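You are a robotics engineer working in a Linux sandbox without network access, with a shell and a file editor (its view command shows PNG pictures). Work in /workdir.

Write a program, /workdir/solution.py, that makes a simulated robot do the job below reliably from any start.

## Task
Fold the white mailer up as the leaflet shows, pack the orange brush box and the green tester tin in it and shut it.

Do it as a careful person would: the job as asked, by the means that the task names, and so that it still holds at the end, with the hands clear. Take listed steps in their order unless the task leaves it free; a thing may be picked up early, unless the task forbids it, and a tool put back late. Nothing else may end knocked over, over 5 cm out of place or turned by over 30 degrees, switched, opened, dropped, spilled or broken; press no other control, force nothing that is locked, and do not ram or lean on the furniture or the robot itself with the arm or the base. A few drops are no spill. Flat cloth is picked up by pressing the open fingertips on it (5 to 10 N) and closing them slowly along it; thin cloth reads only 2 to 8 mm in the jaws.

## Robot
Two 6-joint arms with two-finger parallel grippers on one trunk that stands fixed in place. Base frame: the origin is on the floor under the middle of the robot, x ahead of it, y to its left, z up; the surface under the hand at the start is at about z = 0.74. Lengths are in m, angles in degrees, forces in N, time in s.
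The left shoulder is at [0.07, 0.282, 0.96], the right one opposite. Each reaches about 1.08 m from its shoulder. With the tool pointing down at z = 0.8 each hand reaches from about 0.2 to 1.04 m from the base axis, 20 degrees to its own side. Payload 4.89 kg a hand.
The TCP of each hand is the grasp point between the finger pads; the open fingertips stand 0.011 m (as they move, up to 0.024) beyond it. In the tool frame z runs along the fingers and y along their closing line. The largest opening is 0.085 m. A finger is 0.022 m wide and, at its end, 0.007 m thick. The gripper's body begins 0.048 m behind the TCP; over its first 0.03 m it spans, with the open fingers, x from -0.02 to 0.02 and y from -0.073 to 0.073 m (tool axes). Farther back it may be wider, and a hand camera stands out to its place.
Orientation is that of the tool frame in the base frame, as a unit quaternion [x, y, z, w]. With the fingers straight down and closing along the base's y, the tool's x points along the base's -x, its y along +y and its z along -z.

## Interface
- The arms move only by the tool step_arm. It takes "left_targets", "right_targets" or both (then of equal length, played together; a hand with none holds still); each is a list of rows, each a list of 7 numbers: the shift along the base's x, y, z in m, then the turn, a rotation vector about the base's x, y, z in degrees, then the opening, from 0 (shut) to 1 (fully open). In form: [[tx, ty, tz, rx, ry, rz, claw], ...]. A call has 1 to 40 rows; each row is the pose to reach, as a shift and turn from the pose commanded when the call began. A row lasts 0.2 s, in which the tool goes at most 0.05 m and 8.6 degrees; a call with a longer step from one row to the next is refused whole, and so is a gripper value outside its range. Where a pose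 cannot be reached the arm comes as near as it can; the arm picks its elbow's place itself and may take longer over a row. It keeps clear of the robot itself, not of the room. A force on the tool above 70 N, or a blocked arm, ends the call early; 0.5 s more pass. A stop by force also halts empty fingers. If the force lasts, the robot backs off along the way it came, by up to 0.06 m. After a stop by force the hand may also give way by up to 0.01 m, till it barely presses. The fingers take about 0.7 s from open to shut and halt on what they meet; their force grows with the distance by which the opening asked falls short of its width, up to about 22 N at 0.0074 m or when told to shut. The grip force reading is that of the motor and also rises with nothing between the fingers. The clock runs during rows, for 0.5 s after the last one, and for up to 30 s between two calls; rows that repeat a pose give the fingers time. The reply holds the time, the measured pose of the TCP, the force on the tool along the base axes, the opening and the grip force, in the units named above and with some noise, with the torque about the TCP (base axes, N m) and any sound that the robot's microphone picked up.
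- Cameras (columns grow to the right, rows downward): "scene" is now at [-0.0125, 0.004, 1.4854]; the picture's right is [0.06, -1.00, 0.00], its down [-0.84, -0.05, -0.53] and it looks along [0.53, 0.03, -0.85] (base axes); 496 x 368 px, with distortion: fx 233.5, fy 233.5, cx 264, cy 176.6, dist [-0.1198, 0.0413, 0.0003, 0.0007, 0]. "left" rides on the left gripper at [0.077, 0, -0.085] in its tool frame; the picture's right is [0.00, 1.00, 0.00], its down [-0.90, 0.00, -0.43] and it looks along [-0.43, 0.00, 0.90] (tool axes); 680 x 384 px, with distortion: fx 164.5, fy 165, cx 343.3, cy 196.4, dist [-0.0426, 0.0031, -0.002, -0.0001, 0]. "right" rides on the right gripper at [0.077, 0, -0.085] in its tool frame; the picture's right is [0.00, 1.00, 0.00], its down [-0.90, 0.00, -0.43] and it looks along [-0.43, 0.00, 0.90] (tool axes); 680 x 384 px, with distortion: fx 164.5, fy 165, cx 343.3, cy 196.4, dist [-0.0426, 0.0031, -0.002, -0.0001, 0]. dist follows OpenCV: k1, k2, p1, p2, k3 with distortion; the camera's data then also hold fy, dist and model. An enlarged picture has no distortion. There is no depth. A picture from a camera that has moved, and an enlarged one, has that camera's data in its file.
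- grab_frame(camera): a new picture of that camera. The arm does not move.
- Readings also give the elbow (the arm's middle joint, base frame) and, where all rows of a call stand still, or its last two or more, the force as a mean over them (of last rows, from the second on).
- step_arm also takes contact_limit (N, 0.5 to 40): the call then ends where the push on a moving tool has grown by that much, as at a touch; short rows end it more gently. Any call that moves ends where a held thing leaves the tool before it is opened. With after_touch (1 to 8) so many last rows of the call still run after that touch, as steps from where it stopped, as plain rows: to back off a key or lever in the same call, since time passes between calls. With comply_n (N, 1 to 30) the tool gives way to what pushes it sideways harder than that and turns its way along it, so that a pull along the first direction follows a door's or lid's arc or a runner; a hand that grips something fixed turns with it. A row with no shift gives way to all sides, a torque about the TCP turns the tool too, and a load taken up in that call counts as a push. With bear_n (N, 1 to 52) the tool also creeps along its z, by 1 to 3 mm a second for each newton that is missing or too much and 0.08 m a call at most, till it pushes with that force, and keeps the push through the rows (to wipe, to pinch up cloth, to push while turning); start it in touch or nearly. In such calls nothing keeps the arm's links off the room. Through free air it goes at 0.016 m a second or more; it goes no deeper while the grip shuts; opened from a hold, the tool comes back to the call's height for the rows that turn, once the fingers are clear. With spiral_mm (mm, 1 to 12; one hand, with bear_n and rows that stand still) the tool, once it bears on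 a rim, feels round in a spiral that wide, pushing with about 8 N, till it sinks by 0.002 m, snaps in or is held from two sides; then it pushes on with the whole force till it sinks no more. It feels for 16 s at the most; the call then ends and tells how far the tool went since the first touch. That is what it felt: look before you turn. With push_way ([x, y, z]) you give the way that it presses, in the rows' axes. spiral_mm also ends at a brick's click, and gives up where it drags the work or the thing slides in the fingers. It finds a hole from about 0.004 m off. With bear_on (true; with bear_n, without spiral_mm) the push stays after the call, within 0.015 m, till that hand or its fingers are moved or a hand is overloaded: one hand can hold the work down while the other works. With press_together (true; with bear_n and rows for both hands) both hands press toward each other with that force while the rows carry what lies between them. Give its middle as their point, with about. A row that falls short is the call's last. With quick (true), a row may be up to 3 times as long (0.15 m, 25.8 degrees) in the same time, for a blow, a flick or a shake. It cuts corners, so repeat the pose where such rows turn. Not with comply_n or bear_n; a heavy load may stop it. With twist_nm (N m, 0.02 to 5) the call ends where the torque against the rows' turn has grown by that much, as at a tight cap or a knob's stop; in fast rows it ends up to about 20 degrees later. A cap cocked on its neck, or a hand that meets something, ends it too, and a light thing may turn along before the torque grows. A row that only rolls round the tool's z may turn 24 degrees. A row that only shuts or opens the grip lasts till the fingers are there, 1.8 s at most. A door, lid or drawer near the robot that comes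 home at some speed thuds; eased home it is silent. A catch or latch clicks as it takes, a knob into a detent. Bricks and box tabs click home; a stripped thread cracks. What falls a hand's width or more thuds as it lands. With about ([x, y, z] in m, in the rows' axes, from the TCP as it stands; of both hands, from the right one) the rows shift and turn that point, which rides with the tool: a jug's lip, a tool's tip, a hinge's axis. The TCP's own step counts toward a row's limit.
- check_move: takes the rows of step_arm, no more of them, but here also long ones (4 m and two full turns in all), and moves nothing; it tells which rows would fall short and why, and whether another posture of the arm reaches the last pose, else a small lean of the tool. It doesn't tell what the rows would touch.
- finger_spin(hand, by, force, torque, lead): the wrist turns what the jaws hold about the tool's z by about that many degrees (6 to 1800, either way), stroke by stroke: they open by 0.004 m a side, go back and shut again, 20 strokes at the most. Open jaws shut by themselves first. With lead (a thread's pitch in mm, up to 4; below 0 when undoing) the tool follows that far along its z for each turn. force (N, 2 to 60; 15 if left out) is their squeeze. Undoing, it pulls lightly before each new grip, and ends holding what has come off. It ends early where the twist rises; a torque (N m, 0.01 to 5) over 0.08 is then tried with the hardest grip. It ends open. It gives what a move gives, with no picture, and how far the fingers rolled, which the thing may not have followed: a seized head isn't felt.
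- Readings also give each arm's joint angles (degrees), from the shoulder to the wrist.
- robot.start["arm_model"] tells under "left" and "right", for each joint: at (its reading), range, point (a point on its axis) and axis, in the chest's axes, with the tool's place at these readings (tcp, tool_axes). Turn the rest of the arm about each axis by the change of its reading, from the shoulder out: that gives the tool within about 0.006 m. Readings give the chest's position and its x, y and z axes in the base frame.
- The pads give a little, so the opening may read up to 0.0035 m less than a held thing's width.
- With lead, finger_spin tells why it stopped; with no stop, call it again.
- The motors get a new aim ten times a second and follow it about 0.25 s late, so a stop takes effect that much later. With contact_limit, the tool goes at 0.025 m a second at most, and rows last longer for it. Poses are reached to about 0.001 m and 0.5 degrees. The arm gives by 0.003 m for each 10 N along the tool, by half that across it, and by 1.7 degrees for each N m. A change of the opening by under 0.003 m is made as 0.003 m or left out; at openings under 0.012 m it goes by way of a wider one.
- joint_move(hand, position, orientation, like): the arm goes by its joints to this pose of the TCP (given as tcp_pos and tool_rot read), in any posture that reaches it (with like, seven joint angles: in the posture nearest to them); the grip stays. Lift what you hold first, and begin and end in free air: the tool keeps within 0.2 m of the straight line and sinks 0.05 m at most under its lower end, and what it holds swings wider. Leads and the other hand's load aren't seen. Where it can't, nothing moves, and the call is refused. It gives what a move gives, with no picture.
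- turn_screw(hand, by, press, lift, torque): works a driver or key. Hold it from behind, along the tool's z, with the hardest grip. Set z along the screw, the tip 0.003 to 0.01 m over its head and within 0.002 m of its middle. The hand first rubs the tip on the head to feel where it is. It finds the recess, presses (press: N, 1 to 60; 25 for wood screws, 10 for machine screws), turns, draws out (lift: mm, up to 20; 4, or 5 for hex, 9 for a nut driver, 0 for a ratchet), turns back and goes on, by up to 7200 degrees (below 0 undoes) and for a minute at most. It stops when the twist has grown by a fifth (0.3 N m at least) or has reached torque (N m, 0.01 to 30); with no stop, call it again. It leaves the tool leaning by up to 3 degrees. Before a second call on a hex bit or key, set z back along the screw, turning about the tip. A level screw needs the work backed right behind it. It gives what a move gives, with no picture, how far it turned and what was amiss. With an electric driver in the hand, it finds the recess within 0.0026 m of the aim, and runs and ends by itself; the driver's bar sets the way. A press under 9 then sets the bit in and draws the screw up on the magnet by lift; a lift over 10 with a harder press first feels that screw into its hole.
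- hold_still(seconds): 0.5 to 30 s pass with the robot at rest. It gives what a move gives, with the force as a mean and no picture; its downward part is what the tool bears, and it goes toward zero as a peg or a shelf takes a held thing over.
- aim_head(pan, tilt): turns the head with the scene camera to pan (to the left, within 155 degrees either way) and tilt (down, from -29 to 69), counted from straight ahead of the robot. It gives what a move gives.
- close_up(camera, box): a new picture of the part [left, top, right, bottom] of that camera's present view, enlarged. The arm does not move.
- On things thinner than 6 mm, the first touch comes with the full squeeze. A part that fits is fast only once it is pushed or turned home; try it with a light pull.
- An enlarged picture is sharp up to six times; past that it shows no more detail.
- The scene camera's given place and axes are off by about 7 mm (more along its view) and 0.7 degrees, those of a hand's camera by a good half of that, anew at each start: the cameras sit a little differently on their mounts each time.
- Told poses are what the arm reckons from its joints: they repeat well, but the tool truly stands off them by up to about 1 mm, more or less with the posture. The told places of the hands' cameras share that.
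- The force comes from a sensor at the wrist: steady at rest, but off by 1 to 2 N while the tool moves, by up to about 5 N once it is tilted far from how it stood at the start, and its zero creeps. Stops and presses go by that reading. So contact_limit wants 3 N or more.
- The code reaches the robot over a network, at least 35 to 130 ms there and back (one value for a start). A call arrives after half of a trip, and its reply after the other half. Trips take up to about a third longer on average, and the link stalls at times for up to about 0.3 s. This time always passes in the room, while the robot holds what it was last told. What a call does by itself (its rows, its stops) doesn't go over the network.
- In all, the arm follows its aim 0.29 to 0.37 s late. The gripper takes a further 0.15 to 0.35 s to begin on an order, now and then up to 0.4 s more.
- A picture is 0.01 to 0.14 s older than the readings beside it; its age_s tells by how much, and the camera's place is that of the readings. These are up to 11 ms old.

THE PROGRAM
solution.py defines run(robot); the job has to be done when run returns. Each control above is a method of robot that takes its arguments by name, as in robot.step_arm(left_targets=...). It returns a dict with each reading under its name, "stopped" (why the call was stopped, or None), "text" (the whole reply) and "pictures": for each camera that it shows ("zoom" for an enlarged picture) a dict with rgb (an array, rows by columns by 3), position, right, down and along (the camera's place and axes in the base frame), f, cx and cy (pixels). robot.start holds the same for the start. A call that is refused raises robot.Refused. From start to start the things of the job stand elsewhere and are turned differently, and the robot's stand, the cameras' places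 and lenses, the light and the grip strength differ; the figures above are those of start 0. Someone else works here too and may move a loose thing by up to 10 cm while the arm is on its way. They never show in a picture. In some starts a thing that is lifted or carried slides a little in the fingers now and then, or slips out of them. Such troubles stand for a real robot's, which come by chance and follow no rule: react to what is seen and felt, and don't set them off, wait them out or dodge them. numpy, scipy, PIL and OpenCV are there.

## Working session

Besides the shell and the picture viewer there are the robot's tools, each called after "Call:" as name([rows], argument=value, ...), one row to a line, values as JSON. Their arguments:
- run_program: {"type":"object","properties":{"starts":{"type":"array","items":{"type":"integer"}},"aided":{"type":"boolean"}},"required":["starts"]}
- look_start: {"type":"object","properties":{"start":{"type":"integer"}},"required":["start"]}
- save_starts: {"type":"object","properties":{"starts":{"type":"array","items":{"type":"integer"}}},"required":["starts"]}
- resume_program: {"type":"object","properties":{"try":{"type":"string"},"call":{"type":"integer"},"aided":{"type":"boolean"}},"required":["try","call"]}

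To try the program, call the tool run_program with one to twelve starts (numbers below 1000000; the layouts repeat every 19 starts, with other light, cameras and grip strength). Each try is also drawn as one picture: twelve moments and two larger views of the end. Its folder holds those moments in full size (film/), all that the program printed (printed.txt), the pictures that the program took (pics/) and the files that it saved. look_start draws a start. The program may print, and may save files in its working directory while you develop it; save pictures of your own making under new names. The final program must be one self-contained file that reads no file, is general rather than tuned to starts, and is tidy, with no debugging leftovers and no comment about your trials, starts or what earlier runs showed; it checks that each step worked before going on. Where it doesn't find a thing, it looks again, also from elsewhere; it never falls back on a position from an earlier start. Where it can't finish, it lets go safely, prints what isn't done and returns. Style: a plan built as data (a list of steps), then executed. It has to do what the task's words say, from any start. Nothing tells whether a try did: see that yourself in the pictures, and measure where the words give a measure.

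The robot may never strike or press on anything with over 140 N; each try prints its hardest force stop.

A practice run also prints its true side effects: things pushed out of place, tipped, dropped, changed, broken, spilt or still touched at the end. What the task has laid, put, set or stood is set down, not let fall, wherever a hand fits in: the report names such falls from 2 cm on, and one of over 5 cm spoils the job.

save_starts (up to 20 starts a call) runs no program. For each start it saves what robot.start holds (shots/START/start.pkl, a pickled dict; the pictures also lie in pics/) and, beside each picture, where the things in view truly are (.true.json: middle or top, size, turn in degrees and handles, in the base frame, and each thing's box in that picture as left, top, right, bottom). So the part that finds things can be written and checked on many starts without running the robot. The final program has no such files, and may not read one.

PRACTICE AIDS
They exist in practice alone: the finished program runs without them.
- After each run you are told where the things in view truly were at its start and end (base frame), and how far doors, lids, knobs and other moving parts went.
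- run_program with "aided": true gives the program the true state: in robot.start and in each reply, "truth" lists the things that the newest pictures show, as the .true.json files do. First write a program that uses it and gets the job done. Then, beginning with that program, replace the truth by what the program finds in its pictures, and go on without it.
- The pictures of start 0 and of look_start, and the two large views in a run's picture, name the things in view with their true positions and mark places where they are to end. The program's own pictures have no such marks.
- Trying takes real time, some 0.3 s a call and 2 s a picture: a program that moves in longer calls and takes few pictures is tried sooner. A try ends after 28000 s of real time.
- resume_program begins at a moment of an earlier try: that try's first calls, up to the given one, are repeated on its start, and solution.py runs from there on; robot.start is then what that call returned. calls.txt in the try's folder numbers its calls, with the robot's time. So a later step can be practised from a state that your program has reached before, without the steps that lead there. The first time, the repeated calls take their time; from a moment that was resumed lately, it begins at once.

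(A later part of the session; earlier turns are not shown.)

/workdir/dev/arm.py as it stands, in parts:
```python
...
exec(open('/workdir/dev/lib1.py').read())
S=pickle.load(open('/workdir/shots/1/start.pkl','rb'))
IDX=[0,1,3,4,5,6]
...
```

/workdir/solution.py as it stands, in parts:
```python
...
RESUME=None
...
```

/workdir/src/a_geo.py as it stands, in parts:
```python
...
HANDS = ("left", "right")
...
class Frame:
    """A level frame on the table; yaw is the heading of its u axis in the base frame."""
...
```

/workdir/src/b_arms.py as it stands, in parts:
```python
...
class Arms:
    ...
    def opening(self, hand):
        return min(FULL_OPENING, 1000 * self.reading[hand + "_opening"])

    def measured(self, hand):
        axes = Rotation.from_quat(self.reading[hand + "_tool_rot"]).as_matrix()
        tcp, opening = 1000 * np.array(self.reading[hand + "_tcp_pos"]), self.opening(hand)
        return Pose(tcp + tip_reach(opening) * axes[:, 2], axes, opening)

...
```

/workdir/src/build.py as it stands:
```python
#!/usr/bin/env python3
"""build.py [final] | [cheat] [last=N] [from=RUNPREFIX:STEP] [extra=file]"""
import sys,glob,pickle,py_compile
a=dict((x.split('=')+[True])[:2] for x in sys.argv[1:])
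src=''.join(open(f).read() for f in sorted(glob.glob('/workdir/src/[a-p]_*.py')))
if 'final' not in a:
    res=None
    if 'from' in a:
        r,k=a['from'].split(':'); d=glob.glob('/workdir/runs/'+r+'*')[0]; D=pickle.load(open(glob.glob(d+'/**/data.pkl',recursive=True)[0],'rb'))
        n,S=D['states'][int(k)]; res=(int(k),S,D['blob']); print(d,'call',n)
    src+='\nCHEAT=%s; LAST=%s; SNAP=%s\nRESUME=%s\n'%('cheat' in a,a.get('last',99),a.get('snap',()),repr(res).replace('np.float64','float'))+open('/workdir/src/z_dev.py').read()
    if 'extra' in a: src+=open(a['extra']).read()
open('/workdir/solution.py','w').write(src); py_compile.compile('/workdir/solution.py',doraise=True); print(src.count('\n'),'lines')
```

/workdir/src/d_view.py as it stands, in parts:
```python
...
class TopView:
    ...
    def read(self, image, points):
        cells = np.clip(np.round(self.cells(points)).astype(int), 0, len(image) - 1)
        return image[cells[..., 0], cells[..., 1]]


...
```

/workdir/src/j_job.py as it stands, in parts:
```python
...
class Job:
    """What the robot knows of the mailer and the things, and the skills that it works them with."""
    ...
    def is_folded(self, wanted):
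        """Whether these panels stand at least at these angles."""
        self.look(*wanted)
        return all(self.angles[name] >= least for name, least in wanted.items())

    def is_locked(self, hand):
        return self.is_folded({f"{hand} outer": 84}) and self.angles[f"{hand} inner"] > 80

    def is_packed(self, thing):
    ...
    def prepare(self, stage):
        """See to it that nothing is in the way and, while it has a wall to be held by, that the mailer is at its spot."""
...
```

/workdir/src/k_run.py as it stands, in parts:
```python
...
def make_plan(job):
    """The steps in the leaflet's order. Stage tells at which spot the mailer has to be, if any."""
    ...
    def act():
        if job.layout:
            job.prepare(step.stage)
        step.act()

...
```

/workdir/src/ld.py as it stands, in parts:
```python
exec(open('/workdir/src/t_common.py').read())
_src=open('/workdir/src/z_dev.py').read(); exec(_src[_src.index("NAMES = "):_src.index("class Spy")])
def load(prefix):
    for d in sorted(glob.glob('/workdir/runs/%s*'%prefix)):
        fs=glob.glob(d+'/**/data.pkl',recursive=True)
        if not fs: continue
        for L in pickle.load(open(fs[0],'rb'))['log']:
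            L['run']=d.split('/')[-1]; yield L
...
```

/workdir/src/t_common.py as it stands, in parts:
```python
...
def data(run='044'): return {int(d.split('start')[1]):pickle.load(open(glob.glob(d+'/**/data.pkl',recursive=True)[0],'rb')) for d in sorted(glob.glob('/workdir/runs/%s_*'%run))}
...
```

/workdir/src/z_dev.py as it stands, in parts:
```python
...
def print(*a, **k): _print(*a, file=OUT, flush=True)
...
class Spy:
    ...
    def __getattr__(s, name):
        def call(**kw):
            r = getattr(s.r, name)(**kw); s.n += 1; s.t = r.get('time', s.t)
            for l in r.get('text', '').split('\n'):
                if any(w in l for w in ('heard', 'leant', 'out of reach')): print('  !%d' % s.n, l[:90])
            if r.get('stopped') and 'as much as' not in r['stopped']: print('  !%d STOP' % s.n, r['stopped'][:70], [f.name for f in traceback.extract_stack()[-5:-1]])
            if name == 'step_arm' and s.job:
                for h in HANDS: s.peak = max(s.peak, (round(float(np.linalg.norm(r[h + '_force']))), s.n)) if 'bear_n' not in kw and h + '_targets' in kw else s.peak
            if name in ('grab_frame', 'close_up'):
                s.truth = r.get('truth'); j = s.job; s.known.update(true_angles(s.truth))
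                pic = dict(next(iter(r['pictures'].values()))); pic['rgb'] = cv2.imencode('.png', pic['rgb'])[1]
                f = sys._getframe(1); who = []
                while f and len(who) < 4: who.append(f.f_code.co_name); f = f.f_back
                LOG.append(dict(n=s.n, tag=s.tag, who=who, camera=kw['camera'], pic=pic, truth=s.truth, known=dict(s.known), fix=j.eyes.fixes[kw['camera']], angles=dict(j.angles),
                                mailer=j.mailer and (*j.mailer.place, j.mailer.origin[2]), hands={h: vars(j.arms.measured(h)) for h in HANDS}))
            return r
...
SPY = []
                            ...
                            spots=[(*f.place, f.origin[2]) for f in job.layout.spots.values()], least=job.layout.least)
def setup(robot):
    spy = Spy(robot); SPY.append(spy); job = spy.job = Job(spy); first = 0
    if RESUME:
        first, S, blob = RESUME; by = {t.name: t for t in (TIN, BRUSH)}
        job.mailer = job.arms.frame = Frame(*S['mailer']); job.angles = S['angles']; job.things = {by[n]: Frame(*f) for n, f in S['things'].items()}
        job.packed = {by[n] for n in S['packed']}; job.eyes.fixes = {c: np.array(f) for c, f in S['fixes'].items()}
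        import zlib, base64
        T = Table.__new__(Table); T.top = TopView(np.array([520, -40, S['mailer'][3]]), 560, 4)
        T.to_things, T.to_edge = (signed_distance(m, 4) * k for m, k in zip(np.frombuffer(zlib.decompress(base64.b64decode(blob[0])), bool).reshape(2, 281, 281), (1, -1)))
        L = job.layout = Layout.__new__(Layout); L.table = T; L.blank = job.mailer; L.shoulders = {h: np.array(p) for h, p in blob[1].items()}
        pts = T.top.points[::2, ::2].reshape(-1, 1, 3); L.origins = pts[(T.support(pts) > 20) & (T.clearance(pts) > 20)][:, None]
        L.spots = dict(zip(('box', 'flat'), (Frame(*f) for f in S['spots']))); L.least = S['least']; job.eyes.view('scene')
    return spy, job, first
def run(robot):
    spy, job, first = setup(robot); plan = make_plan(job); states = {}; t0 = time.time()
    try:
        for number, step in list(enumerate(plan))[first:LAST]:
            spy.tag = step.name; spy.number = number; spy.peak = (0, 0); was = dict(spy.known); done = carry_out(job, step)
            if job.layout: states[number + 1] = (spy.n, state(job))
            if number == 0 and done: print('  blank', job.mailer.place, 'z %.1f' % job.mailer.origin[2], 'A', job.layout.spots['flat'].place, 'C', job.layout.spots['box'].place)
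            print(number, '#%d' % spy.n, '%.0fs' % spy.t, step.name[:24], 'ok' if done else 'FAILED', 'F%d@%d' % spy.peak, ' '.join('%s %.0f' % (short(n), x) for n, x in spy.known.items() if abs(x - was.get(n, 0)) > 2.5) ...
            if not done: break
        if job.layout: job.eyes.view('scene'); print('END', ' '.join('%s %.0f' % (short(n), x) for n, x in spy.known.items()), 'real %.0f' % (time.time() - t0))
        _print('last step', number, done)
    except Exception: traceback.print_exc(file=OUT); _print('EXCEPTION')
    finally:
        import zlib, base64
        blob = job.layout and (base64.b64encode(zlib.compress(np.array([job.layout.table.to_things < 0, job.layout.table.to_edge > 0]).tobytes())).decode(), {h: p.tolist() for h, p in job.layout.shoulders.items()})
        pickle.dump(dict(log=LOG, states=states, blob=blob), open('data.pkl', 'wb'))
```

Call:
run_program(starts=[0,1,2], aided=true)

```text
start 0: the program ran to its end; ended at 731 s after 303 calls; force stops 0; side effects: none; picture: runs/057_start0/film.png
truly, at the start (base frame, m): white mailer middle [0.388, 0.047, 0.741], turned -97.0 degrees; orange brush box middle [0.485, -0.24, 0.748], turned -40.0 degrees; white mailer inside top [0.392, 0.047, 0.742], turned -97.0 degrees; green tester tin middle [0.537, 0.221, 0.748], turned 90.0 degrees; white mailer right lid wing middle [0.536, -0.07, 0.741], turned to 0.0 degrees (shut 90.0, open 0.0); white mailer right back ear middle [0.453, -0.069, 0.741], turned to 0.0 degrees (shut 90.0, open 0.0); white mailer left lid wing middle [0.561, 0.123, 0.741], turned to 0.0 degrees (shut 90.0, open 0.0); white mailer tuck flap middle [0.622, 0.017, 0.741], turned to -0.0 degrees (shut 90.0, open 0.0); white mailer lid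 middle [0.547, 0.027, 0.741], turned to -0.0 degrees (shut 90.0, open 0.0); white mailer right inner wall middle [0.366, -0.122, 0.741], turned to 0.0 degrees (shut 90.0, open 0.0); white mailer right wall top middle [0.37, -0.094, 0.741], turned to 0.0 degrees (shut 90.0, open 0.0); white mailer left back ear middle [0.48, 0.143, 0.741], turned to 0.0 degrees (shut 90.0, open 0.0); white mailer right outer wall middle [0.374, -0.065, 0.741], turned to -0.0 degrees (shut 90.0, open 0.0); grey outer cup middle [0.525, -0.435, 0.772], turned -90.0 degrees; mailer leaflet middle [0.818, 0.009, 0.873], turned -91.0 degrees; white mailer left inner wall middle [0.41, 0.217, 0.741], turned to 0.0 degrees (shut 90.0, open 0.0)
truly, at the end (base frame, m): white mailer middle [0.472, -0.001, 0.741], turned -89.0 degrees; orange brush box middle [0.488, -0.288, 0.748], turned 5.0 degrees; white mailer inside top [0.476, -0.001, 0.742], turned -89.0 degrees; green tester tin middle [0.585, 0.232, 0.748], turned 90.0 degrees; white cup liner middle [0.435, -0.43, 0.769], turned -90.0 degrees; green strainer middle [0.345, -0.435, 0.751], turned -90.0 degrees; grey outer cup middle [0.525, -0.435, 0.772], turned -90.0 degrees; yellow cup lid middle [0.355, -0.51, 0.758], turned -90.0 degrees; white mailer right inner wall middle [0.473, -0.172, 0.743], turned to 0.8 degrees (shut 90.0, open 0.0); white mailer right lid wing middle [0.527, -0.098, 0.849], turned to 0.0 degrees (shut 90.0, open 0.0); white mailer left lid wing middle [0.525, 0.097, 0.849], turned to 0.9 degrees (shut 90.0, open 0.0); needle spring middle [0.35, -0.585, 0.758], turned -90.0 degrees; white mailer right wall top middle [0.473, -0.143, 0.741], turned to 0.9 degrees (shut 90.0, open 0.0); black cup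 collar middle [0.575, -0.53, 0.748], turned 90.0 degrees; white mailer left wall top middle [0.471, 0.083, 0.795], turned to 89.8 degrees (shut 90.0, open 0.0); white mailer right front ear middle [0.441, -0.085, 0.767], turned to 88.6 degrees (shut 90.0, open 0.0)
truly, parts that move: white mailer right lid wing turns from 90 (shut) to 0 (open) degrees: 0 at the start, 0 to 2.9 on the way, 0 at the end; white mailer right back ear turns from 90 (shut) to 0 (open) degrees: 0 at the start, -4.3 to 143.3 on the way, 83.7 at the end; white mailer left lid wing turns from 90 (shut) to 0 (open) degrees: 0 at the start, 0 to 1.1 on the way, 0.9 at the end; white mailer tuck flap turns from 90 (shut) to 0 (open) degrees: -0 at the start, -0 to 1.3 on the way, 0.7 at the end; white mailer lid turns from 90 (shut) to 0 (open) degrees: -0 at the start, -0.1 to 13.1 on the way, 0.6 at the end; white mailer right inner wall turns from 90 (shut) to 0 (open) degrees: 0 at the start, -0.1 to 1.2 on the way, 0.8 at the end; white mailer right wall top turns from 90 (shut) to 0 (open) degrees: 0 at the start, -0.5 to 1.5 on the way, 0.9 at the end; white mailer left back ear turns from 90 (shut) to 0 (open) degrees: 0 at the start, -1.2 to 144.5 on the way, 89.5 at the end
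last step 6 False

start 1: the program ran to its end; ended at 900 s after 381 calls; force stops 0; side effects: none; picture: runs/057_start1/film.png
truly, at the start (base frame, m): white mailer middle [0.422, 0.033, 0.741], turned -86.0 degrees; orange brush box middle [0.543, -0.263, 0.748], turned -52.0 degrees; white mailer inside top [0.426, 0.033, 0.742], turned -86.0 degrees; green tester tin middle [0.65, 0.277, 0.748], turned -140.0 degrees; grey outer cup middle [0.575, -0.385, 0.772], turned -90.0 degrees; mailer leaflet middle [0.825, -0.032, 0.873], turned -102.0 degrees; light switch rocker middle [0.986, 0.5, 1.193], turned to 7.0 degrees (shut -7.0, open 7.0); white cup liner middle [0.485, -0.38, 0.769], turned -90.0 degrees; white mailer right lid wing middle [0.59, -0.054, 0.741], turned to 0.0 degrees (shut 90.0, open 0.0); black cup collar middle [0.625, -0.48, 0.748], turned 90.0 degrees; white mailer right back ear middle [0.508, -0.069, 0.741], turned to 0.0 degrees (shut 90.0, open 0.0); white mailer right inner wall middle [0.433, -0.138, 0.741], turned to 0.0 degrees (shut 90.0, open 0.0); white mailer right wall top middle [0.431, -0.109, 0.741], turned to 0.0 degrees (shut 90.0, open 0.0); white mailer tuck flap middle [0.658, 0.048, 0.741], turned to -0.0 degrees (shut 90.0, open 0.0); spray gun leaflet middle [0.794, -0.59, 0.873], turned -90.0 degrees; white mailer right outer wall middle [0.429, -0.08, 0.741], turned to -0.0 degrees (shut 90.0, open 0.0)
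truly, at the end (base frame, m): white mailer middle [0.481, 0.0, 0.741], turned -95.0 degrees; orange brush box middle [0.551, -0.265, 0.748], turned 38.0 degrees; white mailer inside top [0.485, -0.001, 0.742], turned -95.0 degrees; green tester tin middle [0.65, 0.277, 0.748], turned -140.0 degrees; white cup liner middle [0.485, -0.38, 0.769], turned -90.0 degrees; green strainer middle [0.395, -0.385, 0.751], turned -90.0 degrees; yellow cup lid middle [0.405, -0.46, 0.758], turned -90.0 degrees; grey outer cup middle [0.575, -0.385, 0.772], turned -90.0 degrees; needle spring middle [0.4, -0.535, 0.758], turned -90.0 degrees; paint needle middle [0.4, -0.585, 0.775], turned -90.0 degrees; white mailer right lid wing middle [0.525, -0.102, 0.849], turned to 0.1 degrees (shut 90.0, open 0.0); parts block middle [0.4, -0.59, 0.748], turned -90.0 degrees; white mailer left lid wing middle [0.543, 0.092, 0.849], turned to 0.0 degrees (shut 90.0, open 0.0); white mailer right wall top middle [0.474, -0.084, 0.795], turned to 89.2 degrees (shut 90.0, open 0.0); black cup collar middle [0.625, -0.48, 0.748], turned 90.0 degrees; white mailer left wall top middle [0.489, 0.083, 0.795], turned to 88.9 degrees (shut 90.0, open 0.0)
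truly, parts that move: light switch rocker turns from -7 (shut) to 7 (open) degrees: 7 at the start, 7 to 7 on the way, 7 at the end; white mailer right lid wing turns from 90 (shut) to 0 (open) degrees: 0 at the start, 0 to 3.3 on the way, 0.1 at the end; white mailer right back ear turns from 90 (shut) to 0 (open) degrees: 0 at the start, -4.2 to 144.6 on the way, 89.5 at the end; white mailer right inner wall turns from 90 (shut) to 0 (open) degrees: 0 at the start, 0 to 106.2 on the way, 91.2 at the end; white mailer right wall top turns from 90 (shut) to 0 (open) degrees: 0 at the start, -0.5 to 101.6 on the way, 89.2 at the end; white mailer tuck flap turns from 90 (shut) to 0 (open) degrees: -0 at the start, -0 to 2.1 on the way, 0.2 at the end; white mailer right outer wall turns from 90 (shut) to 0 (open) degrees: -0 at the start, -0 to 90.4 on the way, 89.5 at the end; white mailer left inner wall turns from 90 (shut) to 0 (open) degrees: 0 at the start, 0 to 95.6 on the way, 90.3 at the end
last step 7 False

start 2: the program ran to its end; ended at 729 s after 302 calls; force stops 0; side effects: none; picture: runs/057_start2/film.png
truly, at the start (base frame, m): white mailer middle [0.399, 0.064, 0.741], turned -114.0 degrees; orange brush box middle [0.494, -0.19, 0.748], turned 178.0 degrees; white mailer inside top [0.403, 0.062, 0.742], turned -114.0 degrees; green tester tin middle [0.547, 0.27, 0.748], turned 129.0 degrees; white mailer right lid wing middle [0.508, -0.09, 0.741], turned to 0.0 degrees (shut 90.0, open 0.0); mailer leaflet middle [0.768, -0.021, 0.873], turned -104.0 degrees; white mailer tuck flap middle [0.615, -0.031, 0.741], turned to -0.0 degrees (shut 90.0, open 0.0); grey outer cup middle [0.525, -0.385, 0.772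], turned -90.0 degrees; white mailer lid middle [0.545, 0.0, 0.741], turned to -0.0 degrees (shut 90.0, open 0.0); white mailer right back ear middle [0.428, -0.065, 0.741], turned to 0.0 degrees (shut 90.0, open 0.0); white cup liner middle [0.435, -0.38, 0.769], turned -90.0 degrees; white mailer left inner wall middle [0.468, 0.221, 0.741], turned to 0.0 degrees (shut 90.0, open 0.0); white mailer back wall middle [0.473, 0.032, 0.741], turned to -0.0 degrees (shut 90.0, open 0.0); white mailer left wall top middle [0.456, 0.194, 0.741], turned to 0.0 degrees (shut 90.0, open 0.0); white mailer right wall top middle [0.342, -0.066, 0.741], turned to 0.0 degrees (shut 90.0, open 0.0); white mailer right inner wall middle [0.33, -0.093, 0.741], turned to 0.0 degrees (shut 90.0, open 0.0)
truly, at the end (base frame, m): white mailer middle [0.475, 0.033, 0.741], turned -88.0 degrees; orange brush box middle [0.497, -0.255, 0.748], turned 178.0 degrees; white mailer inside top [0.479, 0.033, 0.742], turned -88.0 degrees; green tester tin middle [0.577, 0.287, 0.748], turned 129.0 degrees; white cup liner middle [0.435, -0.38, 0.769], turned -90.0 degrees; green strainer middle [0.345, -0.385, 0.751], turned -90.0 degrees; grey outer cup middle [0.525, -0.385, 0.772], turned -90.0 degrees; yellow cup lid middle [0.355, -0.46, 0.758], turned -90.0 degrees; needle spring middle [0.35, -0.535, 0.758], turned -90.0 degrees; white mailer left lid wing middle [0.525, 0.132, 0.849], turned to 1.0 degrees (shut 90.0, open 0.0); black cup collar middle [0.575, -0.48, 0.748], turned 90.0 degrees; white mailer left wall top middle [0.472, 0.117, 0.795], turned to 88.7 degrees (shut 90.0, open 0.0); paint needle middle [0.35, -0.585, 0.775], turned -90.0 degrees; parts block middle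 [0.35, -0.59, 0.748], turned -90.0 degrees; white mailer left front ear middle [0.441, 0.115, 0.767], turned to 89.5 degrees (shut 90.0, open 0.0); white mailer left outer wall middle [0.472, 0.119, 0.768], turned to 89.5 degrees (shut 90.0, open 0.0)
truly, parts that move: white mailer right lid wing turns from 90 (shut) to 0 (open) degrees: 0 at the start, -0.1 to 3.4 on the way, 0.2 at the end; white mailer tuck flap turns from 90 (shut) to 0 (open) degrees: -0 at the start, -0 to 2.2 on the way, 0.1 at the end; white mailer lid turns from 90 (shut) to 0 (open) degrees: -0 at the start, -0.2 to 13.3 on the way, 0.6 at the end; white mailer right back ear turns from 90 (shut) to 0 (open) degrees: 0 at the start, -4.3 to 143.6 on the way, 84 at the end; white mailer left inner wall turns from 90 (shut) to 0 (open) degrees: 0 at the start, 0 to 104.9 on the way, 91.6 at the end; white mailer back wall turns from 90 (shut) to 0 (open) degrees: -0 at the start, -0 to 95.9 on the way, 89.5 at the end; white mailer left wall top turns from 90 (shut) to 0 (open) degrees: 0 at the start, 0 to 102 on the way, 88.7 at the end; white mailer right wall top turns from 90 (shut) to 0 (open) degrees: 0 at the start, -0.5 to 1.5 on the way, 0.9 at the end
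last step 6 False
```

```bash
cd /workdir; for k in 0 1 2; do echo == $k; cat runs/057_start$k/log.txt; done
```

```text
== 0
  find6 orang find [ 4.3  2.9  0.  -0.7]
  find7 green find [1.5 7.4 0.5 0. ]
  blank [388.4  47.  -97.4] z 739.8 A [392.   0. -85.] C [480.   0. -90.]
0 #34 52s find the mailer and the  ok F1@30 
  set down [-0.4 -0.3  6.1] [0.2 0.4 0.9]
  set down [0.1 0.2 6. ] [ 1.6 -0.5  0.7]
  !82 STOP stopped in row 2 (right hand): the held thing left the tool; the comma ['act', 'raise_front', 'withdraw', 'move']
  look85 [-0.5 -0.2 -0.3] moved 4  | front 86/None
1 #85 166s raise the front wall ok F7@77 Lfe -4
  !119 STOP stopped in row 4 (right hand): the held thing left the tool; the comma ['act', 'lift_lid', 'withdraw', 'move']
  look122 [0.2 0.3 0.6] moved 2  | back 52/None
2 #122 266s lift the lid ok F4@114 front 86 Rfe -4
  !149 STOP stopped in row 2 (right hand): the held thing left the tool; the comma ['act', 'stand_back', 'withdraw', 'move']
  look152 [-0.8  0.9  0.1] moved 0  | back 84/None
3 #152 348s stand the back wall up ok F4@144 back 49
  look175 [-0.8  0.8  0.1] moved 1  | Lfe 89/None Lbe 86/None
4 #175 415s fold in the left ears ok F3@168 back 82
  look198 [-0.3  0.1  0.1] moved 1  | Rfe 91/None Rbe 85/None
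5 #198 484s fold in the right ears ok F3@196 Lfe 87 Lbe 85 back 75
  !215 STOP stopped in row 19 (left hand): the held thing left the tool; the comma ['fold_side', 'spy_follow', 'follow', 'move']
  !220 heard: click, click
  look227 [-0.7  0.1  0.3] moved 3 Ltop 75/89 | Louter 89/None
  look228 [-0.5  0.   0.2] moved 0 Ltop 75/89 | 
  look232 [-0.5  0.   0.2] moved 0 Ltop 75/89 | 
  look252 [-0.  -0.2  0.3] moved 2 Ltop 75/89 | Louter 89/None
  look253 [-0.  -0.3  0.3] moved 0 Ltop 75/89 | 
  look257 [-0.6  0.2  0.1] moved 0 Ltop 75/89 | 
  look277 [-0.7  0.8  0.4] moved 2 Ltop 75/90 | Louter 90/None
  look278 [-0.5  0.7  0.4] moved 0 Ltop 75/90 | 
  look282 [-0.4  0.2  0.2] moved 0 Ltop 75/90 | 
  look302 [-0.9  0.6 -0.2] moved 2 Ltop 75/90 | Louter 90/None
6 #302 726s fold the left side wall  FAILED F7@217 Ltop 90 back 89 Rbe 84 Rfe 89
END Linner -0 Ltop 90 Louter 0 Lfe 90 Lbe 85 Rinner 1 Lwing 1 back 89 lid 1 front 88 Rbe 84 Router 1 Rwing 0 Rtop 1 Rfe 89 flap 1 real 1676
== 1
  find6 orang find [ 3.6 -2.7  0.  -0.1]
  blank [422.8  32.9 -86.4] z 739.9 A [448.  16. -85.] C [480.   0. -95.]
0 #34 52s find the mailer and the  ok F1@30 
  set down [0.1 0.1 5.6] [ 0.8 -0.2  0.7]
  !70 STOP stopped in row 2 (left hand): the held thing left the tool; the comman ['act', 'raise_front', 'withdraw', 'move']
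  look73 [ 0.3 -0.1  0. ] moved 3  | front 87/None
1 #73 144s raise the front wall ok F7@65 Lfe -7
  find76 orang find [-0.2  3.6 -0.1  0.1]
  !95 STOP stopped in row 4 (right hand): the held thing left the tool; the comma ['act', 'lift_lid', 'withdraw', 'move']
  look98 [0.5 0.3 0.2] moved 3  | back 52/None
2 #98 220s lift the lid ok F5@83 front 87 Rfe -7
  find101 orang find [-0.2  3.6 -0.1  0.1]
  find113 orang find [-0.1  3.6 -0.1  0.1]
  !125 STOP stopped in row 2 (right hand): the held thing left the tool; the comma ['act', 'stand_back', 'withdraw', 'move']
  look128 [ 0.4  0.7 -0.1] moved 0  | back 84/None
3 #128 299s stand the back wall up ok F5@120 back 49
  find131 orang find [-0.2  3.6 -0.1  0. ]
  look151 [-0.2  0.4 -0.1] moved 0  | Lfe 89/None Lbe 84/None
4 #151 364s fold in the left ears ok F4@142 back 82
  find154 orang find [-0.2  3.6 -0.1  0. ]
  look174 [ 0.2  0.5 -0.3] moved 1  | Rfe 92/None Rbe 86/None
5 #174 432s fold in the right ears ok F5@164 Lfe 87 Lbe 83 back 75
  find177 orang find [-0.2  3.6 -0.1  0. ]
  !195 heard: click, click
  look202 [0.2 0.4 0.4] moved 1 Ltop 75/88 | Louter 90/None
  look203 [0.2 0.5 0.5] moved 0 Ltop 75/88 | 
  find205 orang find [-0.2  3.6 -0.1  0.1]
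  look207 [0.3 0.4 0. ] moved 0 Ltop 75/88 | 
  look227 [0.4 0.7 0.4] moved 0  | Louter 90/None
  find230 orang find [-0.2  3.6 -0.1  0.1]
  look232 [-0.   0.5  0.1] moved 0 Ltop 75/89 | 
  look252 [0.1 0.3 0.6] moved 1 Ltop 75/89 | Louter 90/None
  find255 orang find [-0.2  3.6 -0.1  0.1]
  look257 [-0.1  0.3 -0. ] moved 0 Ltop 75/89 | 
  look277 [-0.3  0.2 -0.4] moved 0  | Louter 90/None
6 #277 662s fold the left side wall  ok F4@275 Ltop 89 back 89 Rbe 85 Rfe 87
  find280 orang find [-0.2  3.6 -0.1  0.1]
  look282 [-0.1  0.3 -0.1] moved 0 Lfe 82/90 | 
  !298 heard: click, click
  look305 [-0.6  1.  -0.4] moved 2 Rtop 55/88 | Router 89/None
  look306 [-0.3  0.9 -0.4] moved 0 Rtop 55/88 | 
  find308 orang find [-0.2  3.6 -0.1  0.1]
  look330 [-0.4  1.  -0.5] moved 0 Rtop 55/89 | Router 89/None
  look331 [-0.3  1.  -0.5] moved 0 Rtop 55/89 | 
  find333 orang find [-0.2  3.6 -0.1  0.1]
  look355 [-0.6  1.  -0.2] moved 1 Rtop 55/89 | Router 89/None
  look356 [-0.6  0.9 -0.1] moved 0 Rtop 55/89 | 
  find358 orang find [-0.2  3.6 -0.1  0.1]
  look360 [-0.4  1.3 -0.2] moved 0 Lbe 82/90 | 
  look380 [-0.   0.9 -0.2] moved 1 Rtop 55/89 | Router 89/None
7 #380 895s fold the right side wall FAILED F9@295 Linner 90 Louter 90 Lbe 90 Rtop 89
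END Linner 90 Ltop 89 Louter 90 Rinner 1 Lfe 90 Lbe 90 Lwing 0 back 90 lid -0 front 88 Rbe 85 Router 1 Rwing 0 Rtop 89 Rfe 87 flap 0 real 2115
== 2
  find6 orang find [8.1 2.9 0.  1.3]
  find7 green find [2.3 7.3 0.5 0. ]
  blank [ 399.1   64.3 -113.6] z 740.0 A [392.  48. -90.] C [480.  32. -90.]
0 #34 52s find the mailer and the  ok F1@30 
  set down [-0.3 -0.6  6.3] [ 0.3 -0.5  1.1]
  set down [ 0.5 -0.4  8. ] [0.4 0.1 0.2]
  !82 STOP stopped in row 2 (right hand): the held thing left the tool; the comma ['act', 'raise_front', 'withdraw', 'move']
  look85 [0.5 0.1 0.2] moved 4  | front 86/86.3
1 #85 164s raise the front wall ok F8@77 Lfe -5 front 86
  !119 STOP stopped in row 4 (right hand): the held thing left the tool; the comma ['act', 'lift_lid', 'withdraw', 'move']
  look122 [ 0.6 -0.   0.3] moved 2  | back 52/None
2 #122 265s lift the lid ok F3@92 Rfe -5
  !149 STOP stopped in row 2 (right hand): the held thing left the tool; the comma ['act', 'stand_back', 'withdraw', 'move']
  look152 [-0.2  0.5  0. ] moved 0  | back 84/None
3 #152 348s stand the back wall up ok F2@146 back 48
  look175 [-0.2  0.6  0.1] moved 2  | Lfe 87/86.2 Lbe 86/None
4 #175 415s fold in the left ears ok F2@166 Lfe 86 back 82
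  look198 [-0.3  0.8  0.2] moved 0  | Rfe 90/None Rbe 85/None
5 #198 483s fold in the right ears ok F3@191 Lbe 85 back 75
  !219 heard: click, click
  look226 [-0.4  0.8  0.1] moved 2 Ltop 75/88 Linner 75/91 | Louter 90/89.5
  look227 [-0.4  0.8  0.1] moved 0 Ltop 75/88 Linner 75/91 | 
  look251 [-0.6  0.8 -0.1] moved 2 Ltop 75/89 Linner 75/91 | Louter 90/89.5
  look252 [-0.5  0.9 -0.1] moved 0 Ltop 75/89 Linner 75/91 | 
  look276 [-0.2  0.6  0.2] moved 1 Ltop 75/89 Lfe 82/90 Linner 75/92 | Louter 90/89.5
  look277 [-0.1  0.7  0.2] moved 0 Ltop 75/89 Lfe 82/90 Linner 75/92 | 
  look301 [-0.2  0.7  0.3] moved 1 Ltop 75/89 Lfe 82/90 Linner 75/92 | Louter 90/89.5
6 #301 725s fold the left side wall  FAILED F9@216 Linner 92 Lfe 90 Ltop 89 Louter 90 back 89 Rbe 84 Rfe 88
END Linner 92 Lfe 90 Ltop 89 Louter 90 Lbe 85 back 89 front 88 Lwing 1 lid 1 Rbe 84 Router 0 Rwing 0 Rtop 1 Rinner 1 flap 0 Rfe 88 real 1676
```

```bash
cd /workdir/src; python3 - <<'E'
import re
s=open('j_job.py').read()
s=s.replace('''        return self.is_folded({f"{hand} outer": 84}) and self.angles[f"{hand} inner"] > 80
''','''        """A side wall springs back by a third unless its tabs hold it."""
        locked = self.is_folded({f"{hand} outer": 84})
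        if locked:
            self.angles.update({f"{hand} top": 90, f"{hand} inner": 90})
        return locked
''')
open('j_job.py','w').write(s)
E
cat t_common.py | head -45; cat ld.py
cat > t15.py <<'E'
# dry run of every step on a mock robot
import glob,pickle,sys,numpy as np
exec(''.join(open(f).read() for f in sorted(glob.glob('/workdir/src/[a-p]_*.py'))))
D=pickle.load(open('/workdir/runs/057_start1/data.pkl','rb'))
start=pickle.load(open('/workdir/shots/1/start.pkl','rb'))
def pic(cam):
    e=[l for l in D['log'] if l['camera']==cam][-1]; p=dict(e['pic']); p['rgb']=cv2.imdecode(p['rgb'],1); return p
class R:
    class Refused(Exception): pass
    def __init__(s): s.start=start; s.st={k:v for k,v in start.items()}; s.st['text']=''; s.st['stopped']=None; s.n=0; s.t=0
    def step_arm(s,**k):
        s.n+=1; st=dict(s.st)
        for h in HANDS:
            if h+'_targets' in k:
                T=np.array(k[h+'_targets']); assert len(T)<=40; s.t+=0.2*len(T)+0.5
                P=np.vstack([np.zeros(3),T[:,:3]]); assert np.linalg.norm(np.diff(P,axis=0),axis=1).max()<0.05
                Q=Rotation.from_rotvec(np.vstack([np.zeros(3),T[:,3:6]]),degrees=True); assert np.degrees((Q[1:]*Q[:-1].inv()).magnitude()).max()<8.6
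                t=T[-1]; st[h+'_tcp_pos']=list(np.array(st[h+'_tcp_pos'])+t[:3]); st[h+'_tool_rot']=list((Rotation.from_rotvec(t[3:6],degrees=True)*Rotation.from_quat(st[h+'_tool_rot'])).as_quat())
                o=t[6]*0.085; st[h+'_opening']=0.0019 if o<1e-3 else o+0.004*(abs(o-0.047)<1e-4 or abs(o-0.027)<1e-4)
        s.st=st; return st
    def hold_still(s,**k): s.t+=k['seconds']; return s.st
    def grab_frame(s,camera): return dict(pictures={camera:pic(camera)})
    def close_up(s,**k): return dict(pictures={'zoom':pic('scene')})
    def aim_head(s,**k): return s.st
CHEAT=False;LAST=99;SNAP=();n,S=D['states'][1];RESUME=(1,S,D['blob'])
src=open('z_dev.py').read(); exec(src[src.index('def setup'):src.index('def run(')].replace('spy = Spy(robot); SPY.append(spy); job = spy.job = Job(spy)','spy=robot; job=Job(robot)'))
read_mailer=lambda view,frame,angles,doubtful,reach,turn:(frame,{**dict.fromkeys(doubtful,0),**angles},1)
find_thing=lambda view,thing,around,reach:Frame(*around[:2],-90,around[2])
seek_fold=lambda view,white,frame,angles,name:angles
r=R(); _,job,first=setup(r)
for st in make_plan(job)[1:]:
    job.prepare(st.stage); st.act(); print(st.name,st.done(),r.n,round(r.t))
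E
python3 t15.py
```

```text
import pickle,glob,time,json
from PIL import Image
for f in ('a_geo','b_arms','c_card','d_view','e_things','f_table','g_poses','h_layout'):
    try: exec(open('/workdir/src/%s.py'%f).read())
    except FileNotFoundError: pass
np.set_printoptions(precision=2,suppress=True,linewidth=200)
def true_frame(truth):
    T={t['name']:t for t in truth}; m=T['white mailer']; A=[[0,0]]; Bp=[m['centre'][:2]]
    ref={'front wall':(0,-53.5),'back wall':(0,53.5),'left outer wall':(-85.8,0),'right outer wall':(85.8,0)}
    ang=lambda n:T.get('white mailer '+n,{}).get('now')
    for n,k in (('left',-1),('right',1)):
        for w,kk in (('front',-1),('back',1)):
            a=ang(w+' wall')
            if a is not None: ref['%s %s ear'%(n,w)]=(k*83.4,kk*(53.5+27.5*cos(a)))
        a=ang(n+' outer wall')
        if a is not None: ref[n+' wall top']=(k*(85.8+54*cos(a)),0)
    if ang('back wall') is not None: ref['lid']=(0,53.5+54*cos(ang('back wall')))
    for n,p in ref.items():
        t=T.get('white mailer '+n)
        if t: A.append(p); Bp.append(t['pivot'][:2])
    A=np.array(A,float); Bp=np.array(Bp)*1000; a=A-A.mean(0); b=Bp-Bp.mean(0)
    yaw=m['yaw'] if len(A)<4 else math.degrees(math.atan2((a[:,0]*b[:,1]-a[:,1]*b[:,0]).sum(),(a*b).sum()))
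    c=Bp.mean(0)-rot(Z,yaw)[:2,:2]@A.mean(0)
    return Frame(c[0],c[1],yaw,740)
def data(run='044'): return {int(d.split('start')[1]):pickle.load(open(glob.glob(d+'/**/data.pkl',recursive=True)[0],'rb')) for d in sorted(glob.glob('/workdir/runs/%s_*'%run))}
def tile(ims,cols,name='m'):
    h=max(i.shape[0] for i in ims); w=max(i.shape[1] for i in ims); M=np.zeros((h*-(-len(ims)//cols),w*cols,3),np.uint8)
    for k,i in enumerate(ims):
        if i.ndim==2: i=np.dstack([np.clip(i*255,0,255)]*3)
        M[h*(k//cols):h*(k//cols)+i.shape[0],w*(k%cols):w*(k%cols)+i.shape[1]]=i
    Image.fromarray(M).save('/workdir/pics/%s.png'%name)
def overlay(view,frame,angles,white=None,k=1):
    im=cv2.resize(view.rgb,None,fx=k,fy=k,interpolation=cv2.INTER_CUBIC).clip(0,255).astype(np.uint8)
    e,ch=mailer_edges(frame,angles,view.eye); s=edge_support(view,white,frame,angles)[ch] if white is not None else np.ones(len(e.points))
    for p,q in zip(view.project(e.points),s): cv2.circle(im,tuple(np.round(((p+.5)*k-.5)*16).astype(int).tolist()),16,(0,0,255) if q>0 else (255,0,0),-1,cv2.LINE_AA,4)
    return im
def shots():
    for s in sorted(int(d.split('/')[-1]) for d in glob.glob('/workdir/shots/*')):
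        S=pickle.load(open('/workdir/shots/%d/start.pkl'%s,'rb'))
        T={t['name']:t for c in ('left','right','scene') for t in json.load(open('/workdir/shots/%d/pics/000_%s.true.json'%(s,c)))['things']}
        yield s,S,T
exec(open('/workdir/src/t_common.py').read())
_src=open('/workdir/src/z_dev.py').read(); exec(_src[_src.index("NAMES = "):_src.index("class Spy")])
def load(prefix):
    for d in sorted(glob.glob('/workdir/runs/%s*'%prefix)):
        fs=glob.glob(d+'/**/data.pkl',recursive=True)
        if not fs: continue
        for L in pickle.load(open(fs[0],'rb'))['log']:
            L['run']=d.split('/')[-1]; yield L
def view_of(L):
    p=dict(L['pic']); p['rgb']=cv2.imdecode(p['rgb'],cv2.IMREAD_COLOR); return View(p,L['fix'])
raise the front wall True 31 78
lift the lid True 60 162
stand the back wall up True 101 266
fold in the left ears True 128 341
fold in the right ears True 155 416
fold the left side wall over the ears True 191 493
fold the right side wall over the ears True 227 570
pack the brush box False 249 620
pack the tester tin True 265 654
fold the flap True 277 690
fold in the left wing True 289 729
fold in the right wing True 301 769
tuck the lid in True 317 817
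press the lid shut True 323 841
```

```bash
cd /workdir/src; ./build.py
```

```text
1808 lines
```

Call:
run_program(starts=[3,4,5,8,9,10,12,14,15,16,17,18], aided=true)

```text
start 3: the program ran to its end; ended at 937 s after 421 calls; force stops 2, the hardest at 70 N; side effects: none; picture: runs/058_start3/film.png
truly, at the start (base frame, m): white mailer middle [0.35, 0.046, 0.741], turned -64.0 degrees; orange brush box middle [0.407, -0.245, 0.748], turned -48.0 degrees; white mailer inside top [0.354, 0.048, 0.742], turned -64.0 degrees; green tester tin middle [0.557, 0.202, 0.75], turned 153.0 degrees; white mailer left lid wing middle [0.453, 0.204, 0.741], turned to 0.0 degrees (shut 90.0, open 0.0); white mailer tuck flap middle [0.563, 0.149, 0.741], turned to -0.0 degrees (shut 90.0, open 0.0); white mailer lid middle [0.494, 0.116, 0.741], turned to -0.0 degrees (shut 90.0, open 0.0); white mailer left back ear middle [0.375, 0.176, 0.741], turned to 0.0 degrees (shut 90.0, open 0.0); white mailer back wall middle [0.423, 0.081, 0.741], turned to -0.0 degrees (shut 90.0, open 0.0); grey outer cup middle [0.525, -0.435, 0.772], turned -90.0 degrees; white mailer right lid wing middle [0.538, 0.029, 0.741], turned to 0.0 degrees (shut 90.0, open 0.0); white mailer right inner wall middle [0.425, -0.108, 0.741], turned to -0.0 degrees (shut 90.0, open 0.0); mailer leaflet middle [0.766, 0.043, 0.873], turned -90.0 degrees; white cup liner middle [0.435, -0.43, 0.769], turned -90.0 degrees; white mailer left outer wall middle [0.301, 0.148, 0.741], turned to 0.0 degrees (shut 90.0, open 0.0); white mailer left wall top middle [0.288, 0.174, 0.741], turned to -0.0 degrees (shut 90.0, open 0.0)
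truly, at the end (base frame, m): white mailer middle [0.412, 0.086, 0.741], turned -69.0 degrees; orange brush box middle [0.453, -0.03, 0.78], turned 92.0 degrees; white mailer inside top [0.415, 0.088, 0.742], turned -69.0 degrees; green tester tin middle [0.598, 0.24, 0.748], turned 153.0 degrees; white mailer left lid wing middle [0.428, 0.197, 0.849], turned to 0.0 degrees (shut 90.0, open 0.0); white cup liner middle [0.435, -0.43, 0.769], turned -90.0 degrees; green strainer middle [0.345, -0.435, 0.751], turned -90.0 degrees; grey outer cup middle [0.525, -0.435, 0.772], turned -90.0 degrees; white mailer tuck flap middle [0.466, 0.108, 0.924], turned to -0.2 degrees (shut 90.0, open 0.0); white mailer left wall top middle [0.381, 0.164, 0.795], turned to 88.5 degrees (shut 90.0, open 0.0); yellow cup lid middle [0.355, -0.51, 0.758], turned -90.0 degrees; white mailer left back ear middle [0.41, 0.175, 0.767], turned to 89.5 degrees (shut 90.0, open 0.0); white mailer left outer wall middle [0.38, 0.166, 0.768], turned to 89.5 degrees (shut 90.0, open 0.0); white mailer left inner wall middle [0.382, 0.162, 0.769], turned to 91.0 degrees (shut 90.0, open 0.0); white mailer lid middle [0.464, 0.107, 0.847], turned to -1.0 degrees (shut 90.0, open 0.0); needle spring middle [0.35, -0.585, 0.758], turned -90.0 degrees
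truly, parts that move: white mailer left lid wing turns from 90 (shut) to 0 (open) degrees: 0 at the start, 0 to 1.5 on the way, 0 at the end; white mailer tuck flap turns from 90 (shut) to 0 (open) degrees: -0 at the start, -0.2 to 2.1 on the way, -0.2 at the end; white mailer lid turns from 90 (shut) to 0 (open) degrees: -0 at the start, -2.7 to 13 on the way, -1 at the end; white mailer left back ear turns from 90 (shut) to 0 (open) degrees: 0 at the start, -1.3 to 144 on the way, 89.5 at the end; white mailer back wall turns from 90 (shut) to 0 (open) degrees: -0 at the start, -0 to 96 on the way, 89.3 at the end; white mailer right lid wing turns from 90 (shut) to 0 (open) degrees: 0 at the start, -1.3 to 1.7 on the way, -1.3 at the end; white mailer right inner wall turns from 90 (shut) to 0 (open) degrees: -0 at the start, -0.1 to 103.7 on the way, 90.6 at the end; white mailer left outer wall turns from 90 (shut) to 0 (open) degrees: 0 at the start, 0 to 90.1 on the way, 89.5 at the end
last step 8 False

start 4: the program ran to its end; ended at 368 s after 174 calls; force stops 0; side effects: none; picture: runs/058_start4/film.png
truly, at the start (base frame, m): white mailer middle [0.468, -0.037, 0.741], turned -108.0 degrees; orange brush box middle [0.573, -0.195, 0.75], turned 175.0 degrees; white mailer inside top [0.472, -0.038, 0.742], turned -108.0 degrees; green tester tin middle [0.681, 0.238, 0.748], turned 174.0 degrees; white cup liner middle [0.535, -0.38, 0.769], turned -90.0 degrees; white mailer left inner wall middle [0.522, 0.126, 0.741], turned to -0.0 degrees (shut 90.0, open 0.0); white mailer right back ear middle [0.509, -0.163, 0.741], turned to -0.0 degrees (shut 90.0, open 0.0); white mailer right inner wall middle [0.414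, -0.199, 0.741], turned to 0.0 degrees (shut 90.0, open 0.0); white mailer left wall top middle [0.513, 0.098, 0.741], turned to -0.0 degrees (shut 90.0, open 0.0); white mailer right wall top middle [0.423, -0.172, 0.741], turned to 0.0 degrees (shut 90.0, open 0.0); white mailer right lid wing middle [0.591, -0.18, 0.741], turned to -0.0 degrees (shut 90.0, open 0.0); green strainer middle [0.445, -0.385, 0.751], turned -90.0 degrees; grey outer cup middle [0.625, -0.385, 0.772], turned -90.0 degrees; white mailer right outer wall middle [0.433, -0.144, 0.741], turned to 0.0 degrees (shut 90.0, open 0.0); white mailer left outer wall middle [0.504, 0.07, 0.741], turned to -0.0 degrees (shut 90.0, open 0.0); white mailer left front ear middle [0.427, 0.089, 0.741], turned to -0.0 degrees (shut 90.0, open 0.0)
truly, at the end (base frame, m): white mailer middle [0.475, -0.001, 0.741], turned -85.0 degrees; orange brush box middle [0.592, -0.265, 0.748], turned -155.0 degrees; white mailer inside top [0.479, -0.001, 0.742], turned -85.0 degrees; green tester tin middle [0.681, 0.238, 0.748], turned 174.0 degrees; green strainer middle [0.445, -0.385, 0.751], turned -90.0 degrees; yellow cup lid middle [0.455, -0.46, 0.758], turned -90.0 degrees; white cup liner middle [0.535, -0.38, 0.769], turned -90.0 degrees; needle spring middle [0.45, -0.535, 0.758], turned -90.0 degrees; grey outer cup middle [0.625, -0.385, 0.772], turned -90.0 degrees; white mailer left inner wall middle [0.461, 0.169, 0.741], turned to -0.0 degrees (shut 90.0, open 0.0); paint needle middle [0.45, -0.585, 0.775], turned -90.0 degrees; white mailer right inner wall middle [0.49, -0.172, 0.741], turned to -0.0 degrees (shut 90.0, open 0.0); parts block middle [0.45, -0.59, 0.748], turned -90.0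 degrees; white mailer right front ear middle [0.426, -0.112, 0.766], turned to -11.5 degrees (shut 90.0, open 0.0); white mailer left wall top middle [0.463, 0.14, 0.741], turned to -0.0 degrees (shut 90.0, open 0.0); white mailer right wall top middle [0.487, -0.143, 0.741], turned to -0.0 degrees (shut 90.0, open 0.0)
truly, parts that move: white mailer left inner wall turns from 90 (shut) to 0 (open) degrees: -0 at the start, -0 to -0 on the way, -0 at the end; white mailer right back ear turns from 90 (shut) to 0 (open) degrees: -0 at the start, -0 to 0.1 on the way, 0.1 at the end; white mailer right inner wall turns from 90 (shut) to 0 (open) degrees: 0 at the start, 0 to 0 on the way, -0 at the end; white mailer left wall top turns from 90 (shut) to 0 (open) degrees: -0 at the start, -0 to -0 on the way, -0 at the end; white mailer right wall top turns from 90 (shut) to 0 (open) degrees: 0 at the start, 0 to 0 on the way, -0 at the end; white mailer right lid wing turns from 90 (shut) to 0 (open) degrees: -0 at the start, -0 to -0 on the way, 0 at the end; white mailer right outer wall turns from 90 (shut) to 0 (open) degrees: 0 at the start, 0 to 0 on the way, 0 at the end; white mailer left outer wall turns from 90 (shut) to 0 (open) degrees: -0 at the start, -0 to 0.1 on the way, 0 at the end
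last step 1 False

start 5: the program ran to its end; ended at 776 s after 325 calls; force stops 0; side effects: none; picture: runs/058_start5/film.png
truly, at the start (base frame, m): white mailer middle [0.412, 0.083, 0.741], turned -127.0 degrees; orange brush box middle [0.573, -0.201, 0.748], turned -8.0 degrees; white mailer inside top [0.415, 0.081, 0.742], turned -127.0 degrees; green tester tin middle [0.535, 0.271, 0.75], turned 158.0 degrees; white mailer right lid wing middle [0.482, -0.092, 0.741], turned to 0.0 degrees (shut 90.0, open 0.0); white mailer tuck flap middle [0.6, -0.06, 0.741], turned to -0.0 degrees (shut 90.0, open 0.0); white mailer left inner wall middle [0.516, 0.219, 0.741], turned to -0.0 degrees (shut 90.0, open 0.0); white mailer lid middle [0.54, -0.014, 0.741], turned to -0.0 degrees (shut 90.0, open 0.0); white mailer left wall top middle [0.498, 0.196, 0.741], turned to -0.0 degrees (shut 90.0, open 0.0); white mailer right back ear middle [0.411, -0.05, 0.741], turned to 0.0 degrees (shut 90.0, open 0.0); white mailer left front ear middle [0.414, 0.216, 0.741], turned to -0.0 degrees (shut 90.0, open 0.0); grey outer cup middle [0.525, -0.385, 0.772], turned -90.0 degrees; white mailer left outer wall middle [0.48, 0.173, 0.741], turned to -0.0 degrees (shut 90.0, open 0.0); white cup liner middle [0.435, -0.38, 0.769], turned -90.0 degrees; white mailer back wall middle [0.476, 0.034, 0.741], turned to -0.0 degrees (shut 90.0, open 0.0); white mailer left lid wing middle [0.6, 0.063, 0.741], turned to 0.0 degrees (shut 90.0, open 0.0)
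truly, at the end (base frame, m): white mailer middle [0.442, -0.009, 0.741], turned -94.0 degrees; orange brush box middle [0.431, -0.005, 0.75], turned 86.0 degrees; white mailer inside top [0.446, -0.009, 0.742], turned -94.0 degrees; green tester tin middle [0.552, 0.288, 0.748], turned 158.0 degrees; white cup liner middle [0.435, -0.38, 0.769], turned -90.0 degrees; green strainer middle [0.345, -0.385, 0.751], turned -90.0 degrees; grey outer cup middle [0.525, -0.385, 0.772], turned -90.0 degrees; yellow cup lid middle [0.355, -0.46, 0.758], turned -90.0 degrees; needle spring middle [0.35, -0.535, 0.758], turned -90.0 degrees; white mailer right lid wing middle [0.49, -0.11, 0.849], turned to 0.0 degrees (shut 90.0, open 0.0); black cup collar middle [0.575, -0.48, 0.748], turned 90.0 degrees; paint needle middle [0.35, -0.585, 0.775], turned -90.0 degrees; white mailer left lid wing middle [0.505, 0.084, 0.849], turned to 0.1 degrees (shut 90.0, open 0.0); parts block middle [0.35, -0.59, 0.748], turned -90.0 degrees; white mailer right wall top middle [0.435, -0.092, 0.795], turned to 88.6 degrees (shut 90.0, open 0.0); white mailer right outer wall middle [0.435, -0.094, 0.768], turned to 89.5 degrees (shut 90.0, open 0.0)
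truly, parts that move: white mailer right lid wing turns from 90 (shut) to 0 (open) degrees: 0 at the start, -0.4 to 1.5 on the way, 0 at the end; white mailer tuck flap turns from 90 (shut) to 0 (open) degrees: -0 at the start, -0 to 2.1 on the way, 0.4 at the end; white mailer left inner wall turns from 90 (shut) to 0 (open) degrees: -0 at the start, -0 to 103.3 on the way, 90.8 at the end; white mailer lid turns from 90 (shut) to 0 (open) degrees: -0 at the start, -1.5 to 13 on the way, -1.5 at the end; white mailer left wall top turns from 90 (shut) to 0 (open) degrees: -0 at the start, -0.1 to 102.6 on the way, 88.4 at the end; white mailer right back ear turns from 90 (shut) to 0 (open) degrees: 0 at the start, -4.2 to 144.3 on the way, 89.5 at the end; white mailer left front ear turns from 90 (shut) to 0 (open) degrees: -0 at the start, -19.7 to 148.4 on the way, 89.5 at the end; white mailer left outer wall turns from 90 (shut) to 0 (open) degrees: -0 at the start, -0 to 90.4 on the way, 89.5 at the end
last step 8 False

start 8: the program ran to its end; ended at 748 s after 335 calls; force stops 0; side effects: none; picture: runs/058_start8/film.png
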